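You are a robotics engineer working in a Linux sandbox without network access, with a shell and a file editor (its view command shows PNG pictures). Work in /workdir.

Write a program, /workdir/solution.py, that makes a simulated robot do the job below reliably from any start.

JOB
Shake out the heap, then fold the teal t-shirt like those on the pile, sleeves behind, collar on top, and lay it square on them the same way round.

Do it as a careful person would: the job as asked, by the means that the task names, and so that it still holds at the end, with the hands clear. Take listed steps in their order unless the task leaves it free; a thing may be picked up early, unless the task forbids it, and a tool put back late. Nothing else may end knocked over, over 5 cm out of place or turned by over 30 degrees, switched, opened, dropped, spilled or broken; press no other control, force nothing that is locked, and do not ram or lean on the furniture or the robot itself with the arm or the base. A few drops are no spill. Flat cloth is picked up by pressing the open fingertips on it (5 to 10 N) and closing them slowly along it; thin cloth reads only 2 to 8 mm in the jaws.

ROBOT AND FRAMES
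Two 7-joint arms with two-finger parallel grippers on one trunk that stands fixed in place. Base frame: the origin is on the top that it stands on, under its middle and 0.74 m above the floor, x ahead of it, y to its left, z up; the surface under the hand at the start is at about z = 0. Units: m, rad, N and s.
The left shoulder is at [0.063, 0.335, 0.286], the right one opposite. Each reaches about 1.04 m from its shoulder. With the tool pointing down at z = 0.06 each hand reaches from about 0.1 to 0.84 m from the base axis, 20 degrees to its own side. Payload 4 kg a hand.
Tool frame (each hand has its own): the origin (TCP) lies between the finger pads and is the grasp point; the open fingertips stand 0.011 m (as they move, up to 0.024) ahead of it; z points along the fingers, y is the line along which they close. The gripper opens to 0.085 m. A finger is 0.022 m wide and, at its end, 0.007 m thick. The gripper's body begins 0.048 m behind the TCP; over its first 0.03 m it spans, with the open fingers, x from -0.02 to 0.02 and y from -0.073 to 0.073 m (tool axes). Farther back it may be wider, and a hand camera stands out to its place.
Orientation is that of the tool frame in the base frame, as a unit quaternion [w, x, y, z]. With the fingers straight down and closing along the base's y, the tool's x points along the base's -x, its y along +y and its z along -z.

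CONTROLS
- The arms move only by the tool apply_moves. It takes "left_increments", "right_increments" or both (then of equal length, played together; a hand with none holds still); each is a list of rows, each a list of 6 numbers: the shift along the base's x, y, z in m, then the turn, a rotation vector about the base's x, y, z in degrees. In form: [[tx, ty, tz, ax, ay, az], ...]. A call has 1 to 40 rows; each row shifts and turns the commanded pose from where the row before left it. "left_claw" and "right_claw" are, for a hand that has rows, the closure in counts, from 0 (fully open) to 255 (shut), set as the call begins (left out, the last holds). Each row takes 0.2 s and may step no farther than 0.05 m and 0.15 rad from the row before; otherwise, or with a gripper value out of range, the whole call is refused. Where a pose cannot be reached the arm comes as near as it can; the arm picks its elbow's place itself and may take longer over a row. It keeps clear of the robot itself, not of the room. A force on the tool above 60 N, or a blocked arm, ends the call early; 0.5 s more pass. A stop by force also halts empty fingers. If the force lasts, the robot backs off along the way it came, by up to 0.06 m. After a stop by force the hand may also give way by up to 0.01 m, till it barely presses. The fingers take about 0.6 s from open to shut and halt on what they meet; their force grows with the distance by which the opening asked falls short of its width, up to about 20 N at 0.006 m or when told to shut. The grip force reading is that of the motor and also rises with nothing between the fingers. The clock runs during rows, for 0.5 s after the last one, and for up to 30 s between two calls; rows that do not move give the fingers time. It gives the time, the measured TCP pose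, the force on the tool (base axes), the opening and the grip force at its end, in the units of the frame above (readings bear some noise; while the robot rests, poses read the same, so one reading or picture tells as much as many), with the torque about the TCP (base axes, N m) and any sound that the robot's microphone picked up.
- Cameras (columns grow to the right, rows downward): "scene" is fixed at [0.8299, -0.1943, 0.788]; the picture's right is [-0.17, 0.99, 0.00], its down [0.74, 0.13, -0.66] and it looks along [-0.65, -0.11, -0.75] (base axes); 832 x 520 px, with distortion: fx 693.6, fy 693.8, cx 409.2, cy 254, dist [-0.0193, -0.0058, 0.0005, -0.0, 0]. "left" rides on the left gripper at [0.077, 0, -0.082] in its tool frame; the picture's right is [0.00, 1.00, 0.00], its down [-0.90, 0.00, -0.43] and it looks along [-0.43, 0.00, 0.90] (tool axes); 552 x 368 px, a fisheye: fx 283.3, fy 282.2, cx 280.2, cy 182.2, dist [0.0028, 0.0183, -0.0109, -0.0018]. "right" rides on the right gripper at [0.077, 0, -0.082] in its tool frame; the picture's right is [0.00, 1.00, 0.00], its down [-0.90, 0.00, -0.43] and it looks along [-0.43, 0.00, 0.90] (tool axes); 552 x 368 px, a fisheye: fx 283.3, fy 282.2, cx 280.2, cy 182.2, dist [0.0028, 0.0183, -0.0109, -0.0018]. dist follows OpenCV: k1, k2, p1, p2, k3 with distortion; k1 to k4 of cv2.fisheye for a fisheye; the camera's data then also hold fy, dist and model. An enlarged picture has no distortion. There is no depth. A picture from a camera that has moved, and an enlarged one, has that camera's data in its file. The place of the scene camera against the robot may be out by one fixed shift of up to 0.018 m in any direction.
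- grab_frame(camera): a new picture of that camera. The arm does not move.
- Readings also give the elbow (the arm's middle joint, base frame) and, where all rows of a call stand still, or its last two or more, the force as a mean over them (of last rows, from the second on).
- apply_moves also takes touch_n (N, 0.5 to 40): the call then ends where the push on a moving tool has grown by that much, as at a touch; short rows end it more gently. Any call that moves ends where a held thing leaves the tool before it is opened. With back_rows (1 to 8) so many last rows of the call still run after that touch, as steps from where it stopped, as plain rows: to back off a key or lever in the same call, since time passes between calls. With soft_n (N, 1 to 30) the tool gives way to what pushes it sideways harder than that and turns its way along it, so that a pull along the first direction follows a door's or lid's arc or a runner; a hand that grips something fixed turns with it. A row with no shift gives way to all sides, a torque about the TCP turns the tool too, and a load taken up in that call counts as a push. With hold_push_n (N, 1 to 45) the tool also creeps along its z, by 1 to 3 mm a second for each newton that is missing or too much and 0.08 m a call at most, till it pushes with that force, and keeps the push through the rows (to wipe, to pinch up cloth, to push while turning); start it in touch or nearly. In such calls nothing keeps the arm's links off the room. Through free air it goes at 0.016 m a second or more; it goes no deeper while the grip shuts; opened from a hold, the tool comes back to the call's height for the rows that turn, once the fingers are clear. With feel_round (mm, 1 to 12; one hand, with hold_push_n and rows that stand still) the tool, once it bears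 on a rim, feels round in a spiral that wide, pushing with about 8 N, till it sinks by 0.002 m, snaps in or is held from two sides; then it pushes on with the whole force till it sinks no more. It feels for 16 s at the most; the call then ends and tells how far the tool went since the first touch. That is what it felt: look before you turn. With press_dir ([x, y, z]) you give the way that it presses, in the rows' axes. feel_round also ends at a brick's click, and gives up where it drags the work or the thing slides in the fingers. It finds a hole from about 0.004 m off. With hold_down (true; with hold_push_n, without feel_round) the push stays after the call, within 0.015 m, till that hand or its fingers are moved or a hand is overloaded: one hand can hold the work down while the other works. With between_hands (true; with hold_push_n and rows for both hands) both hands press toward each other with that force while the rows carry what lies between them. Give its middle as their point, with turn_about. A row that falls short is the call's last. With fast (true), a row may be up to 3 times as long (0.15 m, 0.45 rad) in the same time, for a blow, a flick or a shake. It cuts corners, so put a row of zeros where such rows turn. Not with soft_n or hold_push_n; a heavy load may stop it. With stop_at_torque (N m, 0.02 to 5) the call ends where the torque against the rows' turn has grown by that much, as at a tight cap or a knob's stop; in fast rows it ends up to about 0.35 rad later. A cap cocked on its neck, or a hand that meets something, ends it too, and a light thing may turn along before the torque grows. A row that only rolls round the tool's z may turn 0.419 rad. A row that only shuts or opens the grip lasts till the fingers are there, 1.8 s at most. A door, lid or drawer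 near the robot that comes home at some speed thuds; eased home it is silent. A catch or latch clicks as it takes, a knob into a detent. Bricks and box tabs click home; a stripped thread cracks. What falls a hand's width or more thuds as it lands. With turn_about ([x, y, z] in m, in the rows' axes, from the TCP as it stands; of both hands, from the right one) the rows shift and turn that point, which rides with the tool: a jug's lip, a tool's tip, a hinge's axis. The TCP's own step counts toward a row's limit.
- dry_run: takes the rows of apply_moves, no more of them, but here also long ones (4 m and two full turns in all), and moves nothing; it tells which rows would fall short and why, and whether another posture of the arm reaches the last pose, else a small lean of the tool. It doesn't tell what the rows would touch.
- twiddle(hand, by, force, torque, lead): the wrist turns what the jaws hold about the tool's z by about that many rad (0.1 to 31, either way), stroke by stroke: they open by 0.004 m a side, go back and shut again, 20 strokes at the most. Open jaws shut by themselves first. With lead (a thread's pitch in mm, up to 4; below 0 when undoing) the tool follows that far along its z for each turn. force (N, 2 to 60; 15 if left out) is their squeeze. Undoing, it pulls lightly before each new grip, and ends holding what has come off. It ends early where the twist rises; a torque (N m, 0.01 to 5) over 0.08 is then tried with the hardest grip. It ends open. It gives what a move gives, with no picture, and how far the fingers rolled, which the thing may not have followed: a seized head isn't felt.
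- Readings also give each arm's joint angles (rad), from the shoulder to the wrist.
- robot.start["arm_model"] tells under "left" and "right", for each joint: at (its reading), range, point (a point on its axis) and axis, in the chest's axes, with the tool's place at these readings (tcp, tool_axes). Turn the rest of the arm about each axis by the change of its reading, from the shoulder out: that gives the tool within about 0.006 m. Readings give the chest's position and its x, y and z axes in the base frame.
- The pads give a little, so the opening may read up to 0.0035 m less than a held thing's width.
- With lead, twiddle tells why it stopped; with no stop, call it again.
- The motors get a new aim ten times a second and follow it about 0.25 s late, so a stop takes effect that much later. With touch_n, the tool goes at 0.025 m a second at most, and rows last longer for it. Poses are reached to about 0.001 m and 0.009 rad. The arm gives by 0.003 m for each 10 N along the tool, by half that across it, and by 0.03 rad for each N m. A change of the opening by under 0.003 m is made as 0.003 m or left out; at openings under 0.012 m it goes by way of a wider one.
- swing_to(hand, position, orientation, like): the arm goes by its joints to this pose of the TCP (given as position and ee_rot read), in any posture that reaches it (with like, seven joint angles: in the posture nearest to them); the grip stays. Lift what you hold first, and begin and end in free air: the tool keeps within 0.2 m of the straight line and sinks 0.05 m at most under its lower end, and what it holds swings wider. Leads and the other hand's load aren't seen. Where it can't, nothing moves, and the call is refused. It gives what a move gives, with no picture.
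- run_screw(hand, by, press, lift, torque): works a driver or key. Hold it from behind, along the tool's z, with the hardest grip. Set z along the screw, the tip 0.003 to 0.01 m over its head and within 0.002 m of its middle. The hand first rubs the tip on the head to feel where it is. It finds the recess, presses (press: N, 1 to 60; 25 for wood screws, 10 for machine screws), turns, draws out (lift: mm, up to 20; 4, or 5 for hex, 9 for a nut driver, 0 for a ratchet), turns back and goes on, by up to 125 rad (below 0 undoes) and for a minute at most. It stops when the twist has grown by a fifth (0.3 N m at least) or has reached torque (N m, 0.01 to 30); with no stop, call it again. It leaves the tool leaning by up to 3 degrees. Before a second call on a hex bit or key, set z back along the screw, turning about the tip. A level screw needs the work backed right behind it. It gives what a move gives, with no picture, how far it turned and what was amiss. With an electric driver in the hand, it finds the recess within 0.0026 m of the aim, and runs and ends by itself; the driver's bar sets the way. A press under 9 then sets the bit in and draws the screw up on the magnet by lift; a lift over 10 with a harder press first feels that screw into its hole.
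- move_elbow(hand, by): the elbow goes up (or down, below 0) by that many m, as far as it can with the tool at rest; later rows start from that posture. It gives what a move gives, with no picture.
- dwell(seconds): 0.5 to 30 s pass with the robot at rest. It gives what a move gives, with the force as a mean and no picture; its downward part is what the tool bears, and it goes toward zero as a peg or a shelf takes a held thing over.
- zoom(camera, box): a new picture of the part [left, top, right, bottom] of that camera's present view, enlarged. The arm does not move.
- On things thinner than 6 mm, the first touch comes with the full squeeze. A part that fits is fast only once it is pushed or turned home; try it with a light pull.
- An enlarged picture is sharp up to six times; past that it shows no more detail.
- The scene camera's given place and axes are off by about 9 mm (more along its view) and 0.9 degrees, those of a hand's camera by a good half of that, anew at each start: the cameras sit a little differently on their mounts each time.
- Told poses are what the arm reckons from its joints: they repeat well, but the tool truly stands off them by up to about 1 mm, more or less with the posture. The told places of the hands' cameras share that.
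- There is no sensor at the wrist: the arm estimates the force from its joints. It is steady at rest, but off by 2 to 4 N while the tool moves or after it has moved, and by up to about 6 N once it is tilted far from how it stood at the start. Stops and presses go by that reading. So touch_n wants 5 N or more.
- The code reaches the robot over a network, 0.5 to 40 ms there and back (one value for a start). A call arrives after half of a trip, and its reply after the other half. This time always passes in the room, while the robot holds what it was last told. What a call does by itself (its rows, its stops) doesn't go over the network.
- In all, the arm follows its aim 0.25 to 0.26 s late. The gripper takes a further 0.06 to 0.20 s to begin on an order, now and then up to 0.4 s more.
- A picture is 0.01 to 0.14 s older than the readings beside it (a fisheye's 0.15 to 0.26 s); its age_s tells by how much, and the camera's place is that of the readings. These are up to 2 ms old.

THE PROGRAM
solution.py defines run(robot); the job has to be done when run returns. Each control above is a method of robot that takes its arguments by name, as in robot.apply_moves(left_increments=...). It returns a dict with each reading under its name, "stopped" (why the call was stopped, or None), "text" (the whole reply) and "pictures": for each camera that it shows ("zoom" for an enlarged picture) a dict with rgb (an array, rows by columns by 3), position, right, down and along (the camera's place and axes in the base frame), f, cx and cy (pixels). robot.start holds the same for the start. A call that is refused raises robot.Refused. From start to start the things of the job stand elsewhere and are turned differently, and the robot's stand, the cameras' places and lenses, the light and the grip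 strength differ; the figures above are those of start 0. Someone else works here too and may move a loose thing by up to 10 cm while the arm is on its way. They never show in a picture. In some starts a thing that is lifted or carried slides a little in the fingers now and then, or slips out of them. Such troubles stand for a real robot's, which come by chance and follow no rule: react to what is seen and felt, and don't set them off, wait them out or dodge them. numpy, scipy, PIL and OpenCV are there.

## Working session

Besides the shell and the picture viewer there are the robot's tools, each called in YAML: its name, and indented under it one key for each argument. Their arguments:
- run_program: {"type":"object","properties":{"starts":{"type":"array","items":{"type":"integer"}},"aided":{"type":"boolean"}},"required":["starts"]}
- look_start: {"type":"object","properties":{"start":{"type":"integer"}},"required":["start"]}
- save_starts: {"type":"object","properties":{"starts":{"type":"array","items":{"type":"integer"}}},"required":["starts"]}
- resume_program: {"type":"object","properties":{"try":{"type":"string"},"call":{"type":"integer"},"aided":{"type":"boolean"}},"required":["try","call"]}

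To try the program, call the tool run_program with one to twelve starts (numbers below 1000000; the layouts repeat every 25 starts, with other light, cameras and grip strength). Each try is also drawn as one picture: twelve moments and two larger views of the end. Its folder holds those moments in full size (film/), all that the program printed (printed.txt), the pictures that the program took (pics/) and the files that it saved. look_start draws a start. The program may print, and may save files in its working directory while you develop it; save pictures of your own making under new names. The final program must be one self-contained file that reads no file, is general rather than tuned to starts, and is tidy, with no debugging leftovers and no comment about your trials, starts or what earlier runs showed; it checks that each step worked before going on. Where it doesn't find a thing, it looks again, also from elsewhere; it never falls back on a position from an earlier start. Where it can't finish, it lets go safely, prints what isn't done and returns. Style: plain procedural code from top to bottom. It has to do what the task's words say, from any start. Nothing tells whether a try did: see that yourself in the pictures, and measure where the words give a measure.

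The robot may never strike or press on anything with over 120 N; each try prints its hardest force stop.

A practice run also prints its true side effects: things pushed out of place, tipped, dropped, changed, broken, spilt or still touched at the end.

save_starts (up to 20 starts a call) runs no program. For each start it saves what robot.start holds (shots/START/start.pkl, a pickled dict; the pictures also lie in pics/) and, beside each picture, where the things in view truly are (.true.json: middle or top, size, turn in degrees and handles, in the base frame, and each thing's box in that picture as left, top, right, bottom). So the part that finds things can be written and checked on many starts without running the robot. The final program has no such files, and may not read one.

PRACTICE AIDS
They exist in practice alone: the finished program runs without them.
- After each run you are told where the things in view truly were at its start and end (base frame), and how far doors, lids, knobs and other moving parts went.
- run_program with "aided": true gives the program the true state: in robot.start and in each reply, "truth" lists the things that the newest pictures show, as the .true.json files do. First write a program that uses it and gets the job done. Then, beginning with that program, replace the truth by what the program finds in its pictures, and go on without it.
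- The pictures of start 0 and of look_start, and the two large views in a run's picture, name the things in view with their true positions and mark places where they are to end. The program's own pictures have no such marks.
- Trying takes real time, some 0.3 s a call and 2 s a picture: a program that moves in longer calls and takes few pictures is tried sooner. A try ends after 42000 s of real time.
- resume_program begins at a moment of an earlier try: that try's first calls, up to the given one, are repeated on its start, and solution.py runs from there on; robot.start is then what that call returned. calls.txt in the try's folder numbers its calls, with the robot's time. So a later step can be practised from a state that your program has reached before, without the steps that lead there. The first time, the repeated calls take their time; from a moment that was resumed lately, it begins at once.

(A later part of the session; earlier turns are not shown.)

View /workdir/pics/m.png

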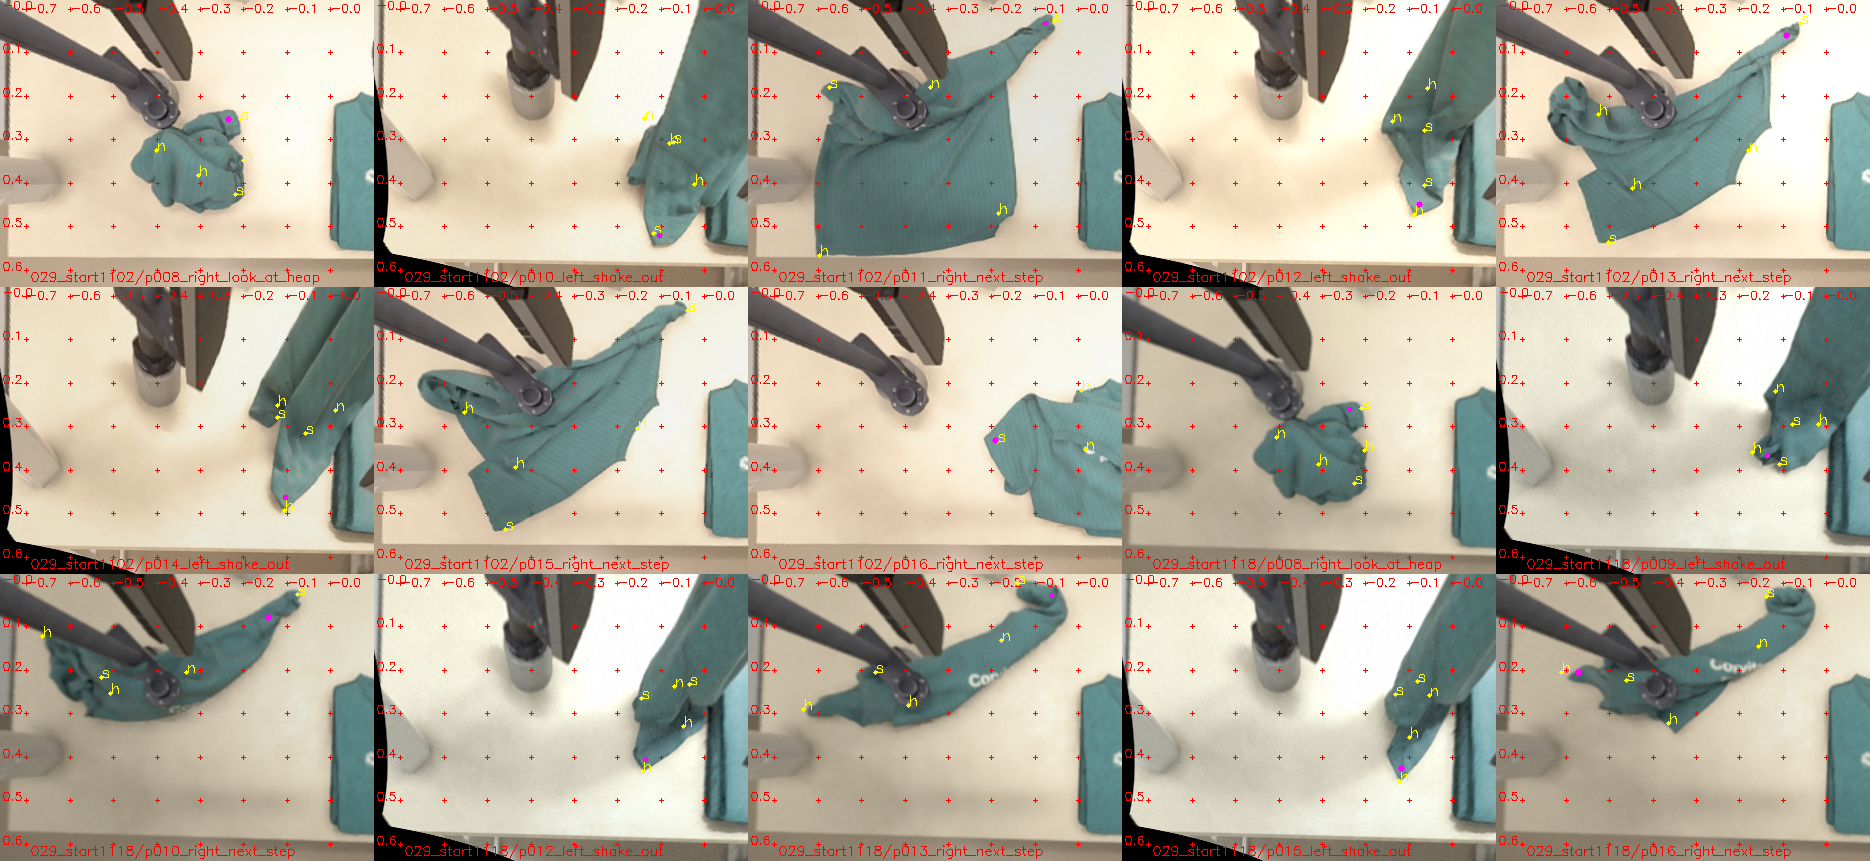

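```bash
cd /workdir; ls; ls src dev; wc src/*.py solution.py; ls runs | tail -30
```

```text
dev
pics
runs
shots
solution.py
src
start0
dev:
bias.py
both.py
cmpv.py
crop.py
e1.py
e2.py
e3.py
e4.py
e5.py
edges.py
emu.py
fin.py
fuzz.py
geo.py
half.py
heapv.py
hem.py
ikfit.py
kin0.py
l0.py
l1.py
l2.py
lamp.py
leans.py
lg.sh
lib0.py
m10.py
m11.py
m5.py
m6.py
m7.py
m8.py
m9.py
maskdiff.py
md2.py
mock.py
mock2.py
mockx.py
mont.py
names.py
nosh.py
off.py
optchk.py
pin.py
plan1.py
raw.py
rev.py
run1.py
seq.py
sol_029.py
sol_b.py
spots.py
sq.py
src_010
src_017
src_024
src_028
story.py
sum.sh
sw.py
sw2.py
tint.py
top.py
trail.py
trip.py
tv.py

src:
a_motion.py
b_see.py
build.sh
c_job.py
sol.py
wrap.py
x1.py
x2.py
x3.py
x4.py
x5.py
x6.py
x7.py
x8.py
   385   2614  19111 src/a_motion.py
   264   1788  13800 src/b_see.py
   397   2409  18997 src/c_job.py
  1046   6811  51908 src/sol.py
    64    420   3726 src/wrap.py
    21    139   1069 src/x1.py
    29    150   1239 src/x2.py
    22    145   1034 src/x3.py
    31    154   1288 src/x4.py
    53    389   2971 src/x5.py
    52    400   3095 src/x6.py
     3      6     60 src/x7.py
    35    246   2136 src/x8.py
  1046   6811  51908 solution.py
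  3448  22482 172342 total
027_start834
027_start835
027_start836
027_start837
027_start838
027_start839
028_start1000
028_start1001
028_start1002
028_start1003
028_start1004
028_start1005
028_start1006
028_start1007
028_start1008
028_start1009
028_start1010
028_start1018
029_start1100
029_start1101
029_start1102
029_start1103
029_start1104
029_start1105
029_start1106
029_start1107
029_start1108
029_start1109
029_start1110
029_start1118
```

```bash
cd /workdir; cat src/a_motion.py; cat src/build.sh
```

```text
"""Shake out a heaped t-shirt, fold it like those on the pile and lay it square on them.

1. Find the pile, and use its print to true up the right hand's camera.
2. Lift the shirt by a tip, shake it, take its lowest corner too and draw it flat over the table's edge.
3. Lift it by the shoulders and lay it front up with its lower half tucked under.
4. Lift it along one side fold and lay it on the pile so that both sides and sleeves come under it.
Every step is checked in a picture or in the fingers, and is done again where it failed.
"""
from contextlib import suppress

import cv2
import numpy as np
from scipy.ndimage import gaussian_filter1d
from scipy.optimize import least_squares, minimize
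from scipy.spatial.transform import Rotation

HANDS = ("left", "right")
OTHER = {"left": "right", "right": "left"}
SIDE = {"left": 1, "right": -1}
OPEN = 0.085            # full opening of the jaws
TIP = 0.024             # shut fingertips ahead of the TCP
STEPS = 30              # steps of the job, repeats included, before it is given up
TRIES = 4               # pinches at one place before another is tried
HELD = 0.0012           # smallest opening that means cloth in the jaws

# Balls (x, y, z in the tool frame, radius) that cover a hand, and the radii of those along the arm.
HAND_BALLS = np.array([[0, 0, 0, .02], [0, .04, -.06, .025], [0, -.04, -.06, .025], [0, 0, -.11, .045],
                       [0, 0, -.16, .047], [0, 0, -.21, .047], [0, 0, -.26, .05], [.077, 0, -.09, .025],
                       [.06, .025, -.15, .025], [.06, -.025, -.15, .025]])
RADII = np.r_[[0.05] * 3, [0.058] * 7, [0.052] * 5, HAND_BALLS[:, 3]]

# Balls (base frame) that cover the robot's mast, which leans backward, with its bracket and head.
MAST = np.vstack([np.linspace([-.022, 0, .13, .025], [-.155, 0, .68, .03], 10),
                  [[-.07, 0, .13, .025], [-.115, 0, .13, .025], [-.15, 0, .76, .04],
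                   [-.115, .04, .83, .075], [-.115, -.04, .83, .075]]])

# Joint angles through which either arm swings its hand level over the mast's head, to work behind the trunk.
OVER_THE_TOP = np.array([[0.8, -0.1, 0, 1.1, 0, 1.1, 1.2], [0.6, -0.25, -0.3, 0.45, 0, 1.1, 0],
                         [0.45, -0.25, -1.3, 0.45, 0, 0.98, 0], [0.3, -0.22, -2.3, 0.45, 0, 0.9, 0],
                         [0.3, -0.45, -2.4, 1.35, -0.3, 1.45, 0]])

# The job is described in a work frame whose x runs along the pile's shirts, from the collar down. With the
# work ahead of the trunk that is the base frame; behind it, the frame is turned with the pile.
#   lead: the hand on the pile's side, which shakes the shirt     swivel: degrees by which the elbows stand out
#   rear: room behind the shoulders     parked: places out of the way (base frame)     scan: where to look for the pile
#   over: bounds of the views from above     shake, landing: where the shirt is shaken and where its end comes down
AHEAD = {"lead": "left", "swivel": 0, "rear": 0.26, "parked": {"left": (0.44, 0.44), "right": (0.3, -0.72)},
         "scan": [0.1, -0.15, -0.4, 0.25], "over": ([0.28, -0.6], [0.46, 0]), "shake": (0.38, -0.25),
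         "landing": (0.33, -0.47)}
BEHIND = {"lead": "right", "swivel": 30, "rear": 0.1, "parked": {"left": (-0.32, 0.36), "right": (-0.42, -0.42)},
          "scan": [0.25, 0.45, 0.12], "over": ([0.28, -0.1], [0.34, 0]), "shake": (0.44, -0.08),
          "landing": (0.68, -0.15)}
TRUNK_PLACE = (0.2, -0.4)

# The plan view into which all pictures are redrawn: rows run along x, columns along y.
CELL = 0.002
PLAN = np.stack(np.meshgrid(np.arange(-0.1, 0.75, CELL), np.arange(-0.9, 0.7, CELL), indexing="ij"), -1)

# The cut of a t-shirt.
SHIRT_LENGTH = 0.652    # collar tips to hem
SHIRT_WIDTH = 0.48
PRINT_DEPTH = 0.200     # collar tips to the middle of the chest print
SHOULDER = 0.148        # collar tip to the place where a shoulder is held
SLEEVE = 0.32           # collar tip to the end of a sleeve
SLOPE = 23              # degrees by which a shoulder falls away from the collar
HALF_YOKE = np.array([[0.04, 0.014], [0.076, 0], [0.1, 0.017], [0.136, 0.032], [0.174, 0.047], [0.208, 0.062]])
EASE = 0.01             # a fresh, round fold comes out this much larger than a pressed one
SIDE_GAP = 0.06         # opening with which the side fold is pinched

rig = {}                # the robot, its last reply, its commanded poses and what has been measured


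# ---------------------------------------------------------------- geometry

def unit(v):
    return v / (np.linalg.norm(v, axis=-1, keepdims=True) + 1e-12)


def turn(vector):
    return Rotation.from_rotvec(vector).as_matrix()


def turn_between(before, after):
    return Rotation.from_matrix(after @ before.T).as_rotvec()


def bearing(v):
    return np.degrees(np.arctan2(v[1], v[0]))


def axes(yaw):
    """Rows: the level direction with this bearing, and the one to its left."""
    c, s = np.cos(np.radians(yaw)), np.sin(np.radians(yaw))
    return np.array([[c, s], [-s, c]])


def near_angle(angle, wanted, period=360):
    return angle - period * np.round((angle - wanted) / period)


def excess(v):
    return np.maximum(v, 0) ** 2


# ---------------------------------------------------------------- moving

def at(x, y, z, yaw, lean=0, firm=1, tilt=0):
    """A waypoint of the fingertips. yaw is the bearing of the hand's camera side, lean the wanted lean of
    the fingers toward it, tilt that to its right, and firm how strongly they are kept to the tilt."""
    return np.array([x, y, z, yaw, np.radians(lean), np.radians(tilt), 1 / min(firm, 3), 1 / firm])


def tool_axes(yaw, lean):
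    """Tool orientations for yaws and leans (toward the camera side, and across it)."""
    c, s = np.cos(np.radians(yaw)), np.sin(np.radians(yaw))
    x, y = np.stack([c, s, 0 * c], -1), np.stack([s, -c, 0 * c], -1)
    tilt = lean[..., :1] * y - lean[..., 1:] * x
    return turn(tilt.reshape(-1, 3)).reshape(tilt.shape + (3,)) @ np.stack([x, y, np.cross(x, y)], -1)


def where(hand):
    """The commanded pose of a hand as a waypoint."""
    tcp, frame = rig["aim"][hand]
    normal = np.cross([0, 0, -1], frame[:, 2])
    tilt = unit(normal) * np.arctan2(np.linalg.norm(normal), -frame[2, 2])
    upright = turn(-tilt) @ frame
    return np.r_[tcp + TIP * frame[:, 2], bearing(upright[:, 0]), tilt @ upright[:, 1], -tilt @ upright[:, 0], 1, 1]


def outward(hand, point):
    """The yaw at which an arm's wrist is untwisted over a point: about its bearing from the shoulder."""
    return bearing(np.asarray(point)[:2] - rig["shoulder"][hand][:2]) + SIDE[hand] * rig["swivel"]


def to_work(points):
    return np.array(points) @ rig["work"] + rig["origin"]


def set_work_frame(yaw, origin=(0, 0)):
    """Work in a frame turned by yaw from the base's, in which the base's origin is at this place."""
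    rig.update(work=turn([0, 0, np.radians(yaw)]), origin=np.r_[origin, 0])
    start = rig["robot"].start
    for hand in HANDS:
        joints = np.array(start["arm_model"][hand]["point"]) + start["chest position"]
        rig["shoulder"][hand] = to_work(np.r_[joints[0, :2], joints[1, 2]])
    read_aims()


def read_aims():
    for hand in HANDS:
        w, x, y, z = rig["reply"][hand + "_ee_rot"]
        frame = Rotation.from_quat([x, y, z, w]).as_matrix()
        rig["aim"][hand] = to_work(rig["reply"][hand + "_position"]), rig["work"].T @ frame


def arm_balls(hand, tips, frames):
    """Centres of balls along an arm in its plain posture, and how far the poses strain its joints."""
    upper, fore, palm = rig["links"]
    shoulder = rig["shoulder"][hand]
    tcp = tips - TIP * frames[..., 2]
    wrist = tcp - palm * frames[..., 2]
    line = unit(wrist - shoulder)
    reach = np.linalg.norm(wrist - shoulder, axis=-1)
    cos = np.clip((upper ** 2 + reach ** 2 - fore ** 2) / (2 * upper * reach), -1, 0.999)[..., None]
    up, swivel = unit([0, 0, 1] - line * line[..., 2:]), np.radians(SIDE[hand] * rig["swivel"])
    elbow = shoulder + upper * (cos * line + np.sqrt(1 - cos ** 2) * (np.cos(swivel) * up + np.sin(swivel) * np.cross(line, up)))
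    bend = np.arccos(np.clip((unit(wrist - elbow) * frames[..., 2]).sum(-1), -1, 1))
    strain = (excess(reach - (upper + fore - 0.02)) + excess(0.265 - reach) + 0.05 * excess(bend - 1.9)
              + 0.2 * excess(0.13 - reach * np.hypot(line[..., 0], line[..., 1])))
    foot = shoulder * [1, 1, 0] + np.outer([0.04, 0.12, 0.2], [0, 0, 1])
    balls = [np.broadcast_to(foot, wrist.shape[:-1] + (3, 3)),
             shoulder + np.linspace(0, 1, 7)[:, None] * (elbow - shoulder)[..., None, :],
             elbow[..., None, :] + np.linspace(0.2, 1, 5)[:, None] * (wrist - elbow)[..., None, :],
             tcp[..., None, :] + HAND_BALLS[:, :3] @ np.swapaxes(frames, -1, -2)]
    return np.concatenate(balls, -2), strain


def crowding(path, leans):
    """For each step of a path: squared lack of reach, and of room between the arms, to the mast and behind."""
    balls, total, rear = [], 0, rig["shoulder"]["right"][0] - rig["rear"]
    for i, hand in enumerate(HANDS):
        p, strain = arm_balls(hand, path[:, i, :3], tool_axes(path[:, i, 3], leans[..., i, :]))
        own = np.linalg.norm(p[..., 15:, None, :] - p[..., None, :7, :], axis=-1) - RADII[15:, None] - RADII[:7]
        total = total + strain + excess(0.02 - own).sum((-1, -2))
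        mast = np.linalg.norm(p[..., None, :] - to_work(MAST[:, :3]), axis=-1) - RADII[:, None] - MAST[:, 3]
        trunk = np.linalg.norm((p - to_work([-0.01, 0, 0]))[..., :2], axis=-1) - RADII
        total = total + excess(0.03 - mast).sum((-1, -2)) + excess(0.075 - trunk).sum(-1)
        total = total + excess(RADII + rear - p[..., 0]).sum(-1)
        balls.append(p)
    room = np.linalg.norm(balls[0][..., :, None, :] - balls[1][..., None, :, :], axis=-1) - RADII[:, None] - RADII
    return total + excess(0.035 - room).sum((-1, -2))


def plan(ways):
    """Tool poses along the waypoints, with the hands leant just enough to reach and to clear each other."""
    count = max(len(way) for way in ways.values())
    corners = []
    for hand in HANDS:
        way = [where(hand)] + list(ways.get(hand, []))
        way = np.array(way + way[-1:] * (count + 1 - len(way)))
        way[0, 6:] = np.maximum(way[1, 6:], 0.2)
        way[:, 3] = [near_angle(point[3], outward(hand, point)) for point in way]
        corners.append(way)
    corners = np.stack(corners, 1)
    path = []
    for a, b in zip(corners, corners[1:]):
        steps = int(max(np.linalg.norm((b - a)[:, :3], axis=1).max() / 0.12, np.abs(b - a)[:, 3].max() / 60)) + 1
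        path += [a + (b - a) * (k + 1) / steps for k in range(steps)]
    path = np.array(path)
    first = corners[0, :, 4:6]
    moving = np.array([[hand in ways] for hand in HANDS])
    probes = np.vstack([np.zeros(4), 1e-4 * np.eye(4)]).reshape(5, 1, 2, 2)

    def cost(tenths):
        leans = tenths.reshape(-1, 2, 2) / 10
        crowd = 2000 * crowding(path, leans + probes)
        change = np.diff(np.concatenate([first[None], leans]), axis=0)
        off = leans - path[..., 4:6]
        slope = ((crowd[1:] - crowd[0]).T / 1e-4).reshape(-1, 2, 2) + 2 * off / path[..., 6:] + 4 * change
        slope[:-1] -= 4 * change[1:]
        total = crowd[0].sum() + (off ** 2 / path[..., 6:]).sum() + 2 * (change ** 2).sum()
        return total, (slope * moving).ravel() / 10

    guess = np.where(moving, (path[..., 4:6] + first) / 2, first)
    best = minimize(cost, 10 * guess.ravel(), jac=True, method="L-BFGS-B", options={"maxiter": 80, "ftol": 1e-5})
    leans = best.x.reshape(-1, 2, 2) / 10
    if crowding(path, leans).max() > 0.025 ** 2:
        raise RuntimeError("the arms have no room for a move")
    return {hand: [(tip - TIP * frame[:, 2], frame)
                   for tip, frame in zip(path[:, i, :3], tool_axes(path[:, i, 3], leans[:, i]))]
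            for i, hand in enumerate(HANDS) if hand in ways}


def joint_signs(hand):
    return np.array([-SIDE[hand], 1, SIDE[hand], 1, SIDE[hand], 1, SIDE[hand]])


def plain_posture(hand, point):
    """Joint angles at a waypoint with the elbow up and nothing twisted; bent over backward behind the trunk."""
    frame = tool_axes(point[3], point[4:6])
    upper, fore = unit(np.diff(arm_balls(hand, point[:3], frame)[0][[3, 9, 14]], axis=0)) @ rig["work"].T
    hinge, elbow = unit(np.cross(upper, fore)), np.arccos(upper @ fore)
    upper_frame = np.array([np.cross(hinge, upper), hinge, upper]).T
    wrist_turn = (upper_frame @ turn([0, elbow, 0])).T @ rig["work"] @ frame * [-1, -1, 1]
    shoulder, wrist = Rotation.from_matrix([upper_frame, wrist_turn]).as_euler("ZYZ")
    if rig["behind"] or abs(shoulder[2]) > np.pi / 2:
        shoulder = shoulder * [1, -1, 1] + [np.pi, 0, np.pi]
    if abs(wrist[0]) > 2:
        wrist = wrist * [1, -1, 1] + [np.pi, 0, np.pi]
    return near_angle(np.r_[shoulder, elbow, wrist], 0, 2 * np.pi) * joint_signs(hand)


def swing(hand, tcp, frame, joints):
    """Go to a pose by the joints, into the posture nearest to these joint angles."""
    quaternion = Rotation.from_matrix(rig["work"] @ frame).as_quat()
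    rig["reply"] = rig["robot"].swing_to(hand=hand, position=(rig["work"] @ (tcp - rig["origin"])).tolist(),
                                         orientation=np.roll(quaternion, 1).tolist(), like=joints.tolist())
    rig["aim"][hand] = tcp, frame
    if rig["reply"]["stopped"]:
        read_aims()
        raise RuntimeError(rig["reply"]["stopped"])


def swing_to_point(hand, point):
    frame = tool_axes(point[3], point[4:6])
    swing(hand, point[:3] - TIP * frame[:, 2], frame, plain_posture(hand, point))


def swing_to_joints(hand, joints):
    angles = joints * joint_signs(hand)
    upper = rig["work"].T @ Rotation.from_euler("ZYZ", angles[:3]).as_matrix()
    fore = upper @ turn([0, angles[3], 0])
    frame = fore @ Rotation.from_euler("ZYZ", angles[4:]).as_matrix() * [-1, -1, 1]
    swing(hand, rig["shoulder"][hand] + rig["links"] @ [upper[:, 2], fore[:, 2], frame[:, 2]], frame, joints)


def untwist(hands, most):
    """Elbows wander as the hands move: bring back those whose upper arm is twisted by more than most."""
    for hand in hands:
        twist = rig["reply"][hand + "_joint angles"][2] - plain_posture(hand, where(hand))[2]
        if abs(twist) > most and where(hand)[2] > 0.12:
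            with suppress(rig["robot"].Refused):
                swing_to_point(hand, where(hand))


def play(rows, gaps=None, fast=False):
    """Send rows to the robot; gives how many of them were reached."""
    claws = {hand + "_claw": int(round(255 * (1 - gap / OPEN))) for hand, gap in (gaps or {}).items()}
    count = len(next(iter(rows.values())))
    for i in range(0, count, 40):
        part = {hand + "_increments": (np.reshape(own[i:i + 40], (-1, 3)) @ rig["work"].T).reshape(-1, 6).tolist()
                for hand, own in rows.items()}
        reply = rig["reply"] = rig["robot"].apply_moves(**part, **claws, fast=fast)
        short = [int(reply[key].split()[1].strip(",")) for key in reply if "out of reach" in key]
        if reply["stopped"] or short:
            read_aims()
            if reply["stopped"]:
                raise RuntimeError(reply["stopped"])
            return i + min(short) - 1
    return count


def follow(poses, speed, gaps=None, tries=3):
    """Move the tools through poses together, at an even speed with a soft start and end."""
    poses = {hand: [rig["aim"][hand]] + way for hand, way in poses.items()}
    spin = min(max(3.5 * speed, 0.7), 1.8)
    spans = np.max([[max(np.linalg.norm(b[0] - a[0]) / speed, np.linalg.norm(turn_between(a[1], b[1])) / spin)
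                     for a, b in zip(way, way[1:])] for way in poses.values()], axis=0) / 0.2 + 1e-6
    shares = np.ones(int(np.ceil(spans.sum())))
    if len(shares) > 3:
        shares = np.r_[0.5, shares[1:], 0.5]
    marks = np.interp(np.cumsum(shares) / shares.sum() * spans.sum(), np.r_[0, np.cumsum(spans)], range(len(spans) + 1))
    stations, rows = {}, {}
    for hand, way in poses.items():
        own = stations[hand] = way[:1]
        for mark in marks:
            i = min(int(mark), len(spans) - 1)
            a, b = way[i:i + 2]
            own.append((a[0] + (mark - i) * (b[0] - a[0]), turn((mark - i) * turn_between(a[1], b[1])) @ a[1]))
        rows[hand] = [np.r_[b[0] - a[0], np.degrees(turn_between(a[1], b[1]))] for a, b in zip(own, own[1:])]
    size = np.array(list(rows.values()))
    fast = np.linalg.norm(size[..., :3], axis=-1).max() > 0.0499 or np.linalg.norm(size[..., 3:], axis=-1).max() > 8.5
    reached = play(rows, gaps, bool(fast))
    if reached == len(marks):
        rig["aim"].update({hand: way[-1] for hand, way in poses.items()})
    elif tries > 1:
        untwist(HANDS, 0)
        follow({hand: own[reached + 1:] for hand, own in stations.items()}, speed, gaps, tries - 1)
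    else:
        raise RuntimeError("a hand fell short of its aim")


def move(ways, speed=0.45, gaps=None):
    if not all(holds(hand) for hand in HANDS):
        untwist(HANDS, 0.9)
    follow(plan(ways), speed, gaps)


def set_jaws(gaps):
    play({hand: [np.zeros(6)] for hand in gaps}, gaps)


def wait(seconds):
    rig["reply"] = rig["robot"].dwell(seconds=seconds)


def holds(hand):
    return HELD < rig["reply"][hand + "_finger_gap"] < 0.025


def pinch(spots, gap, height=0.0):
    """Press the open fingertips on the cloth at each hand's (x, y, yaw), shut them slowly along it,
    and try the hold with a short lift."""
    def pressing(hand, opening, lift=0.0):
        frame = rig["aim"][hand][1]
        ahead = TIP - 0.013 * (max(opening - 0.008, 0) / 0.077) ** 2
        z = height + lift - 0.001 + 0.011 * abs(frame[2, 0]) + opening / 2 * abs(frame[2, 1])
        return [(np.r_[spots[hand][:2], z] - ahead * frame[:, 2], frame)]

    move({hand: [at(x, y, height + 0.13, yaw, firm=3)] for hand, (x, y, yaw) in spots.items()},
         gaps=dict.fromkeys(spots, gap))
    untwist(spots, 0.35)
    move({hand: [at(x, y, height + 0.06, yaw, firm=30), at(x, y, height + 0.012, yaw, firm=300)]
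          for hand, (x, y, yaw) in spots.items()}, 0.2)
    follow({hand: pressing(hand, gap) for hand in spots}, 0.045)
    closing = [(opening, 0) for opening in np.linspace(gap, 0, round(gap / 0.015) + 1)[1:-1]]
    for opening, lift in closing + [(0.008, 0), (0, 0), (0, 0.004), (0, 0.05)]:
        with suppress(RuntimeError):    # cloth that gives way or slips ends a call; the opening tells which it was
            follow({hand: pressing(hand, opening, lift) for hand in spots}, 0.15, dict.fromkeys(spots, opening))
    if not all(holds(hand) for hand in spots):
        follow({hand: pressing(hand, 0, 0.01) for hand in spots}, 0.15)
        let_go(spots)
        raise RuntimeError("the fingers got no hold")


def let_go(hands, gap=0.04):
    """Open the jaws and rise clear of the cloth."""
    set_jaws(dict.fromkeys(hands, gap))
    move({hand: [at(*where(hand)[:2], max(where(hand)[2], 0.15), where(hand)[3], firm=3)] for hand in hands}, 0.3)


def parked(hand):
    place = to_work([*rig["parked"][hand], 0.3])
    return at(*place, outward(hand, place))

#!/bin/bash
cd /workdir/src; cat a_motion.py b_see.py c_job.py > sol.py
if [ -n "$1" ]; then cat sol.py wrap.py $1 > ../solution.py; else cp sol.py ../solution.py; fi
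```

```bash
cd /workdir; cat src/b_see.py
```

```text
# ---------------------------------------------------------------- seeing

def pixels(picture, points, mount=np.zeros(6)):
    """Where points show in a hand's fisheye picture; mount is the camera's shift and turn on its mount."""
    frame = np.array([picture["right"], picture["down"], picture["along"]])
    local = ((points - np.array(picture["position"])) @ frame.T - mount[:3]) @ turn(mount[3:])
    radius = np.hypot(local[..., 0], local[..., 1]) + 1e-12
    angle = np.arctan2(radius, local[..., 2])
    bent = angle * np.polyval(np.r_[picture["dist"][::-1], 1], np.minimum(angle, 1.2) ** 2)
    return local[..., :2] * (bent / radius)[..., None] * [picture["f"], picture["fy"]] + [picture["cx"], picture["cy"]]


def take_picture(hand):
    """A picture from a hand's camera, once the arm has come to rest."""
    wait(0.5)
    picture = rig["robot"].grab_frame(camera=hand)["pictures"][hand]
    turned = {name: np.array(picture[name]) @ rig["work"] for name in ("right", "down", "along")}
    return dict(picture, **turned, position=to_work(picture["position"]), hand=hand)


def balanced(rgb):
    """The colours of a picture, scaled so that the bright table top is a neutral grey, overexposed or not."""
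    light = rgb.sum(-1) * (rgb.max(-1) < 250)
    white = np.median(rgb[light >= np.percentile(light, 92)], axis=0)
    return (200 * np.minimum(rgb / white, 255 / white.max())).astype(np.float32)


def plan_view(picture, height):
    """The picture redrawn as seen from straight above, true for things at this height."""
    points = np.dstack([PLAN, np.full(PLAN.shape[:2], height)])
    uv = pixels(picture, points, rig["mount"][picture["hand"]]).astype(np.float32)
    return cv2.remap(balanced(picture["rgb"]), uv[..., 0], uv[..., 1], cv2.INTER_LINEAR)


def disc(radius):
    return cv2.getStructuringElement(cv2.MORPH_ELLIPSE, (2 * round(radius / CELL) + 1,) * 2)


def teal_tint(rgb):
    colour = cv2.GaussianBlur(rgb, (0, 0), 0.7)
    return (colour[..., 1:].min(-1) - colour[..., 0]) / (colour.sum(-1) + 30)


def work_is_behind(picture):
    """Whether the teal things in a picture of the scene lie behind the trunk."""
    teal = (teal_tint(balanced(picture["rgb"])) > 0.06).astype(np.uint8)
    rows, columns = np.nonzero(cv2.morphologyEx(teal, cv2.MORPH_OPEN, np.ones((7, 7))))
    rays = (np.c_[columns - picture["cx"], rows - picture["cy"], 0 * rows + picture["f"]]
            @ [picture["right"], picture["down"], picture["along"]])
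    return len(rays) > 0 and np.median(picture["position"][0] - picture["position"][2] * rays[:, 0] / rays[:, 2]) < 0


def teal_patches(view, region=True):
    """Filled masks of the teal things in a plan view, largest first."""
    tint = teal_tint(view)
    teal = tint > 0.27 * np.median(np.r_[tint[tint > 0.07], 0.1])
    teal = cv2.morphologyEx((teal & region).astype(np.uint8), cv2.MORPH_OPEN, disc(CELL))
    rims = sorted(cv2.findContours(teal, cv2.RETR_EXTERNAL, cv2.CHAIN_APPROX_NONE)[0], key=cv2.contourArea)[::-1]
    return [cv2.drawContours(np.zeros_like(teal), [rim], 0, 1, -1) for rim in rims
            if cv2.contourArea(rim) * CELL ** 2 > 0.002]


def outline(patch):
    """The rim of a patch, anticlockwise, with one point a cell."""
    rim = max(cv2.findContours(patch, cv2.RETR_EXTERNAL, cv2.CHAIN_APPROX_NONE)[0], key=len)[:, 0]
    rim = gaussian_filter1d(PLAN[rim[:, 1], rim[:, 0]], 1.2, axis=0, mode="wrap")
    if cv2.contourArea(rim.astype(np.float32), True) < 0:
        rim = rim[::-1]
    run_of = np.r_[0, np.cumsum(np.linalg.norm(np.diff(rim, axis=0), axis=1))]
    return np.stack([np.interp(np.arange(0, run_of[-1], CELL), run_of, column) for column in rim.T], 1)


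def find_print(view, patch):
    """The white chest print on a patch as two points on its long axis, right one first, or None."""
    inside = cv2.erode(patch, disc(0.012)) > 0
    if not inside.any():
        return None
    red = view[..., 0]
    cloth, brightest = np.median(red[inside]), np.percentile(red[inside], 99.7)
    if brightest < 1.45 * cloth:
        return None
    white = np.clip((red - cloth) / (brightest - cloth) - 0.3, 0, 0.5) * inside
    count, labels = cv2.connectedComponents(cv2.dilate((white > 0.1).astype(np.uint8), disc(0.012)))
    for label in sorted(range(1, count), key=lambda k: -white[labels == k].sum())[:3]:
        points, weights = PLAN[labels == label], white[labels == label]
        middle = np.average(points, axis=0, weights=weights)
        spread, directions = np.linalg.eigh(np.cov(points.T, aweights=weights, bias=True))
        if 0.006 ** 2 < spread[0] < 0.024 ** 2 and 0.028 ** 2 < spread[1] < 0.055 ** 2:
            arm = directions[:, 1] * np.sqrt(spread[1]) * (1 if directions[1, 1] > 0 else -1)
            return np.array([middle - arm, middle + arm])
    return None


def find_pile(picture, height):
    """The teal oblong with a print on it: its middle, yaw (from collar to fold), length, width and print."""
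    view = plan_view(picture, height)
    for patch in teal_patches(view):
        rim, mark = outline(patch), find_print(view, patch)
        _, sides, angle = cv2.minAreaRect(rim.astype(np.float32))
        if mark is None or patch.sum() * CELL ** 2 < 0.8 * np.prod(sides) or not 0.2 < min(sides) <= max(sides) < 0.45:
            continue
        yaw = near_angle(angle, bearing(mark[1] - mark[0]) - 90, 90)
        along, across = axes(yaw) @ (rim - mark.mean(0)).T
        left, right = (np.median(across[(abs(along) < 0.12) & (across * side > 0)]) for side in (1, -1))
        collar, fold = along.min(), np.median(along[(abs(across) < 0.1) & (along > 0)])
        middle = mark.mean(0) + np.array([collar + fold, left + right]) / 2 @ axes(yaw)
        return {"middle": middle, "yaw": yaw, "length": fold - collar, "width": left - right, "top": height,
                "print": mark, "slant": bearing(mark[1] - mark[0]) - yaw, "near": rim[:, 1].min()}
    return None


def true_up_camera(pictures, height):
    """Fit the right camera's seat to views of the pile's print from all round; gives the pile's height."""
    seen = []
    for picture in pictures:
        view = plan_view(picture, height)
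        for patch in teal_patches(view):
            mark = find_print(view, patch)
            if mark is not None and np.linalg.norm(mark - rig["pile"]["print"], axis=1).max() < 0.05:
                seen.append((picture, pixels(picture, np.c_[mark, [height] * 2])))
    if len(seen) < 4:
        return None

    def misfit(x):
        mark = np.c_[x[6:10].reshape(2, 2), [x[10]] * 2]
        off = np.array([pixels(picture, mark, x[:6]) - uv for picture, uv in seen])
        return np.r_[off.mean(1).ravel() / 0.4, (off[:, 1] - off[:, 0]).ravel() / 1.5, x[:3] / 0.004, x[3:6] / 0.008]

    fit = least_squares(misfit, np.r_[np.zeros(6), rig["pile"]["print"].ravel(), height], x_scale=0.01)
    if np.abs(fit.fun).max() > 5:
        return None
    rig["mount"]["right"] = fit.x[:6]
    return fit.x[10]


def find_table_edge(picture):
    """x of the table's far edge: where its bright top ends, beside the pile."""
    x, y = PLAN[:, 0, 0], PLAN[0, :, 1]
    red = plan_view(picture, 0)[:, (y < rig["pile"]["near"] - 0.03) & (y > -0.65), 0]
    light = np.percentile(red, 60, axis=1)
    in_view = np.roll(red.min(1) > 0, -5) & (x > rig["pile"]["middle"][0] + 0.05)
    return x[np.argmin(gaussian_filter1d(light, 1.5, order=1) * in_view)]


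def beside_pile():
    """Mask of the part of the plan view in which the shirt is worked on."""
    behind = PLAN[..., 0] < rig["pile"]["middle"][0] - rig["pile"]["length"] / 2 - 0.04
    return (PLAN[..., 1] > -0.85) & ((PLAN[..., 1] < rig["pile"]["near"] - 0.015) | behind)


def grip_on_tip(patch, tip, depth=0.042):
    """(x, y, yaw) for pinching a tip of cloth: a little inside it, closing where the cloth is narrowest."""
    cloth = PLAN[patch > 0]
    spot = cloth[np.linalg.norm(cloth - tip, axis=1) < depth].mean(0)
    near = cloth[np.linalg.norm(cloth - spot, axis=1) < 0.06] - spot
    yaw = min(range(0, 180, 10), key=lambda a: np.exp(-(near @ axes(a)[0] / 0.02) ** 2).sum())
    return spot[0], spot[1], yaw


def find_tip(patch, toward):
    """The point of a patch that stands out farthest, the more so toward a side, among those that can be pinched."""
    free = (PLAN[..., 0] < rig["edge"] - 0.015) & (PLAN[..., 1] < rig["pile"]["near"] - 0.04) & (PLAN[..., 1] > -0.73)
    for foot, room in [(rig["origin"], 0.15), (to_work([-0.11, 0, 0]), 0.09)] + [(p, 0.17) for p in rig["shoulder"].values()]:
        free &= np.linalg.norm(PLAN - foot[:2], axis=-1) > room
    score = np.linalg.norm(PLAN - PLAN[patch > 0].mean(0) + toward, axis=-1) * patch * free
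    return PLAN.reshape(-1, 2)[score.argmax()] if score.any() else None


def find_yoke(rim, reach=5):
    """Indices of the two collar tips on an outline that shows the neck and both shoulders, or None.
    reach is how many points of HALF_YOKE beyond the neck have to match on each side."""
    count = len(rim)
    before, after = unit(rim - np.roll(rim, 7, 0)), unit(np.roll(rim, -7, 0) - rim)
    bend = np.arctan2(before[:, 0] * after[:, 1] - before[:, 1] * after[:, 0], (before * after).sum(1))
    tips = np.flatnonzero((bend > 0.5) & (bend >= np.max([np.roll(bend, k) for k in range(-6, 7)], axis=0)))
    half = HALF_YOKE[:reach + 1]
    shape = np.vstack([half[::-1] * [-1, 1], [[0, 0.019]], half]) @ [1, 1j]
    steps = np.round(np.array([0, 0.03, 0.07, 0.11, SHOULDER])[:reach] / CELL).astype(int)
    best, least = None, 0.0026 * reach
    for a in tips:
        for b in a + (tips - a) % count:
            if not 0.13 < (b - a) * CELL < 0.21:
                continue
            points = rim[np.r_[a - steps[::-1], a + (b - a) * np.arange(1, 4) // 4, b + steps] % count] @ [1, 1j]
            points, model = points - points.mean(), shape - shape.mean()
            points = points * np.exp(-1j * np.angle(points @ model.conj()))
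            dip = (points[reach + 1] - (points[reach - 1] + points[reach + 3]) / 2).imag
            misfit = np.sqrt(np.mean(np.abs(points - model) ** 2))
            if dip > 0.008 and misfit < least:
                best, least = (a, b), misfit
    return best


def along_shoulders(view, patch, distance, inset=0.0):
    """(x, y, yaw) inside the outline at this distance from either collar tip, or None where the neck doesn't show.
    The wearer's left side comes first."""
    rim = outline(patch)
    yoke = find_yoke(rim)
    if yoke is None:
        return None
    spots = []
    for i in (yoke[0] - round(distance / CELL), yoke[1] + round(distance / CELL)):
        yaw = bearing(rim[(i + 12) % len(rim)] - rim[(i - 12) % len(rim)])
        spots.append(np.r_[rim[i % len(rim)] + inset * axes(yaw)[1], yaw])
    collar = rim[np.array(yoke) % len(rim)]
    chest = collar.mean(0) + 0.17 * axes(bearing(collar[1] - collar[0]))[1]
    red = view[(np.linalg.norm(PLAN - chest, axis=-1) < 0.07) & (cv2.erode(patch, disc(0.012)) > 0), 0]
    front_up = (red > 1.6 * np.median(view[patch > 0, 0])).sum() > 60
    return spots if front_up else spots[::-1]


def find_shoulders(view, patch, deeper):
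    """Each hand's (x, y, yaw) for pinching a shoulder so that the shirt will hang facing along x, or None."""
    spots = along_shoulders(view, patch, SHOULDER, 0.01 + deeper / 2)
    if spots is None:
        return None
    lead, other = rig["lead"], OTHER[rig["lead"]]
    line = (spots[1] - spots[0])[:2]
    crossed = unit(line) @ unit(rig["shoulder"][other] - rig["shoulder"][lead])[:2] < 0.6
    if crossed or max(spots[0][0], spots[1][0]) > rig["edge"] - 0.02:
        return None
    return {hand: (x, y, near_angle(yaw, bearing(line), 180)) for hand, (x, y, yaw) in zip((lead, other), spots)}


def find_half_fold(view, patch):
    """A shirt lying front up with its lower half under it: middle of the fold, yaw toward it and length."""
    mark = find_print(view, patch)
    if mark is None:
        return None
    rim, chest = outline(patch), mark.mean(0)
    yaw = bearing(mark[1] - mark[0]) - rig["pile"]["slant"]
    along, across = axes(yaw) @ (rim - chest).T
    on_fold = (along > 0) & (abs(across) < 0.15)
    slope, depth = np.polyfit(across[on_fold], along[on_fold], 1)
    bow = np.abs(along[on_fold] - depth - slope * across[on_fold]).max()
    if abs(yaw) > 20 or bow > 0.015 or min(across.max(), -across.min()) < 0.19:
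        return None
    yaw -= np.degrees(np.arctan(slope)) / 2
    collar = np.array([-PRINT_DEPTH, 0])
    yoke = find_yoke(rim, 2)
    if yoke is not None:
        seen = axes(yaw) @ (rim[np.array(yoke) % len(rim)].mean(0) - chest)
        collar = seen if np.linalg.norm(seen - collar) < 0.025 else collar
    return {"fold": chest + np.array([depth, collar[1] / 2]) @ axes(yaw), "yaw": yaw, "length": depth - collar[0],
            "skew": slope}


def find_overhang(picture):
    """The same for a half-folded shirt lying across the pile, from its print and the side that is on the table."""
    pile = rig["pile"]
    view = plan_view(picture, pile["top"])
    whole, beside = teal_patches(view), teal_patches(plan_view(picture, 0.004), PLAN[..., 1] < pile["near"] - 0.03)
    mark = find_print(view, whole[0]) if whole and beside else None
    if mark is None:
        return None
    yaw = bearing(mark[1] - mark[0]) - pile["slant"]
    along, across = axes(yaw) @ (outline(beside[0]) - mark.mean(0)).T
    on_fold, on_side = along > along.max() - 0.02, (abs(along - along.max() + 0.06) < 0.03) & (across < -0.17)
    if abs(yaw) > 20 or not on_side.any():
        return None
    depth, middle = np.median(along[on_fold]), np.median(across[on_side]) + SHIRT_WIDTH / 2
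    return {"fold": mark.mean(0) + np.array([depth, middle]) @ axes(yaw), "yaw": yaw, "skew": 0,
            "length": depth + PRINT_DEPTH + EASE / 2}
```

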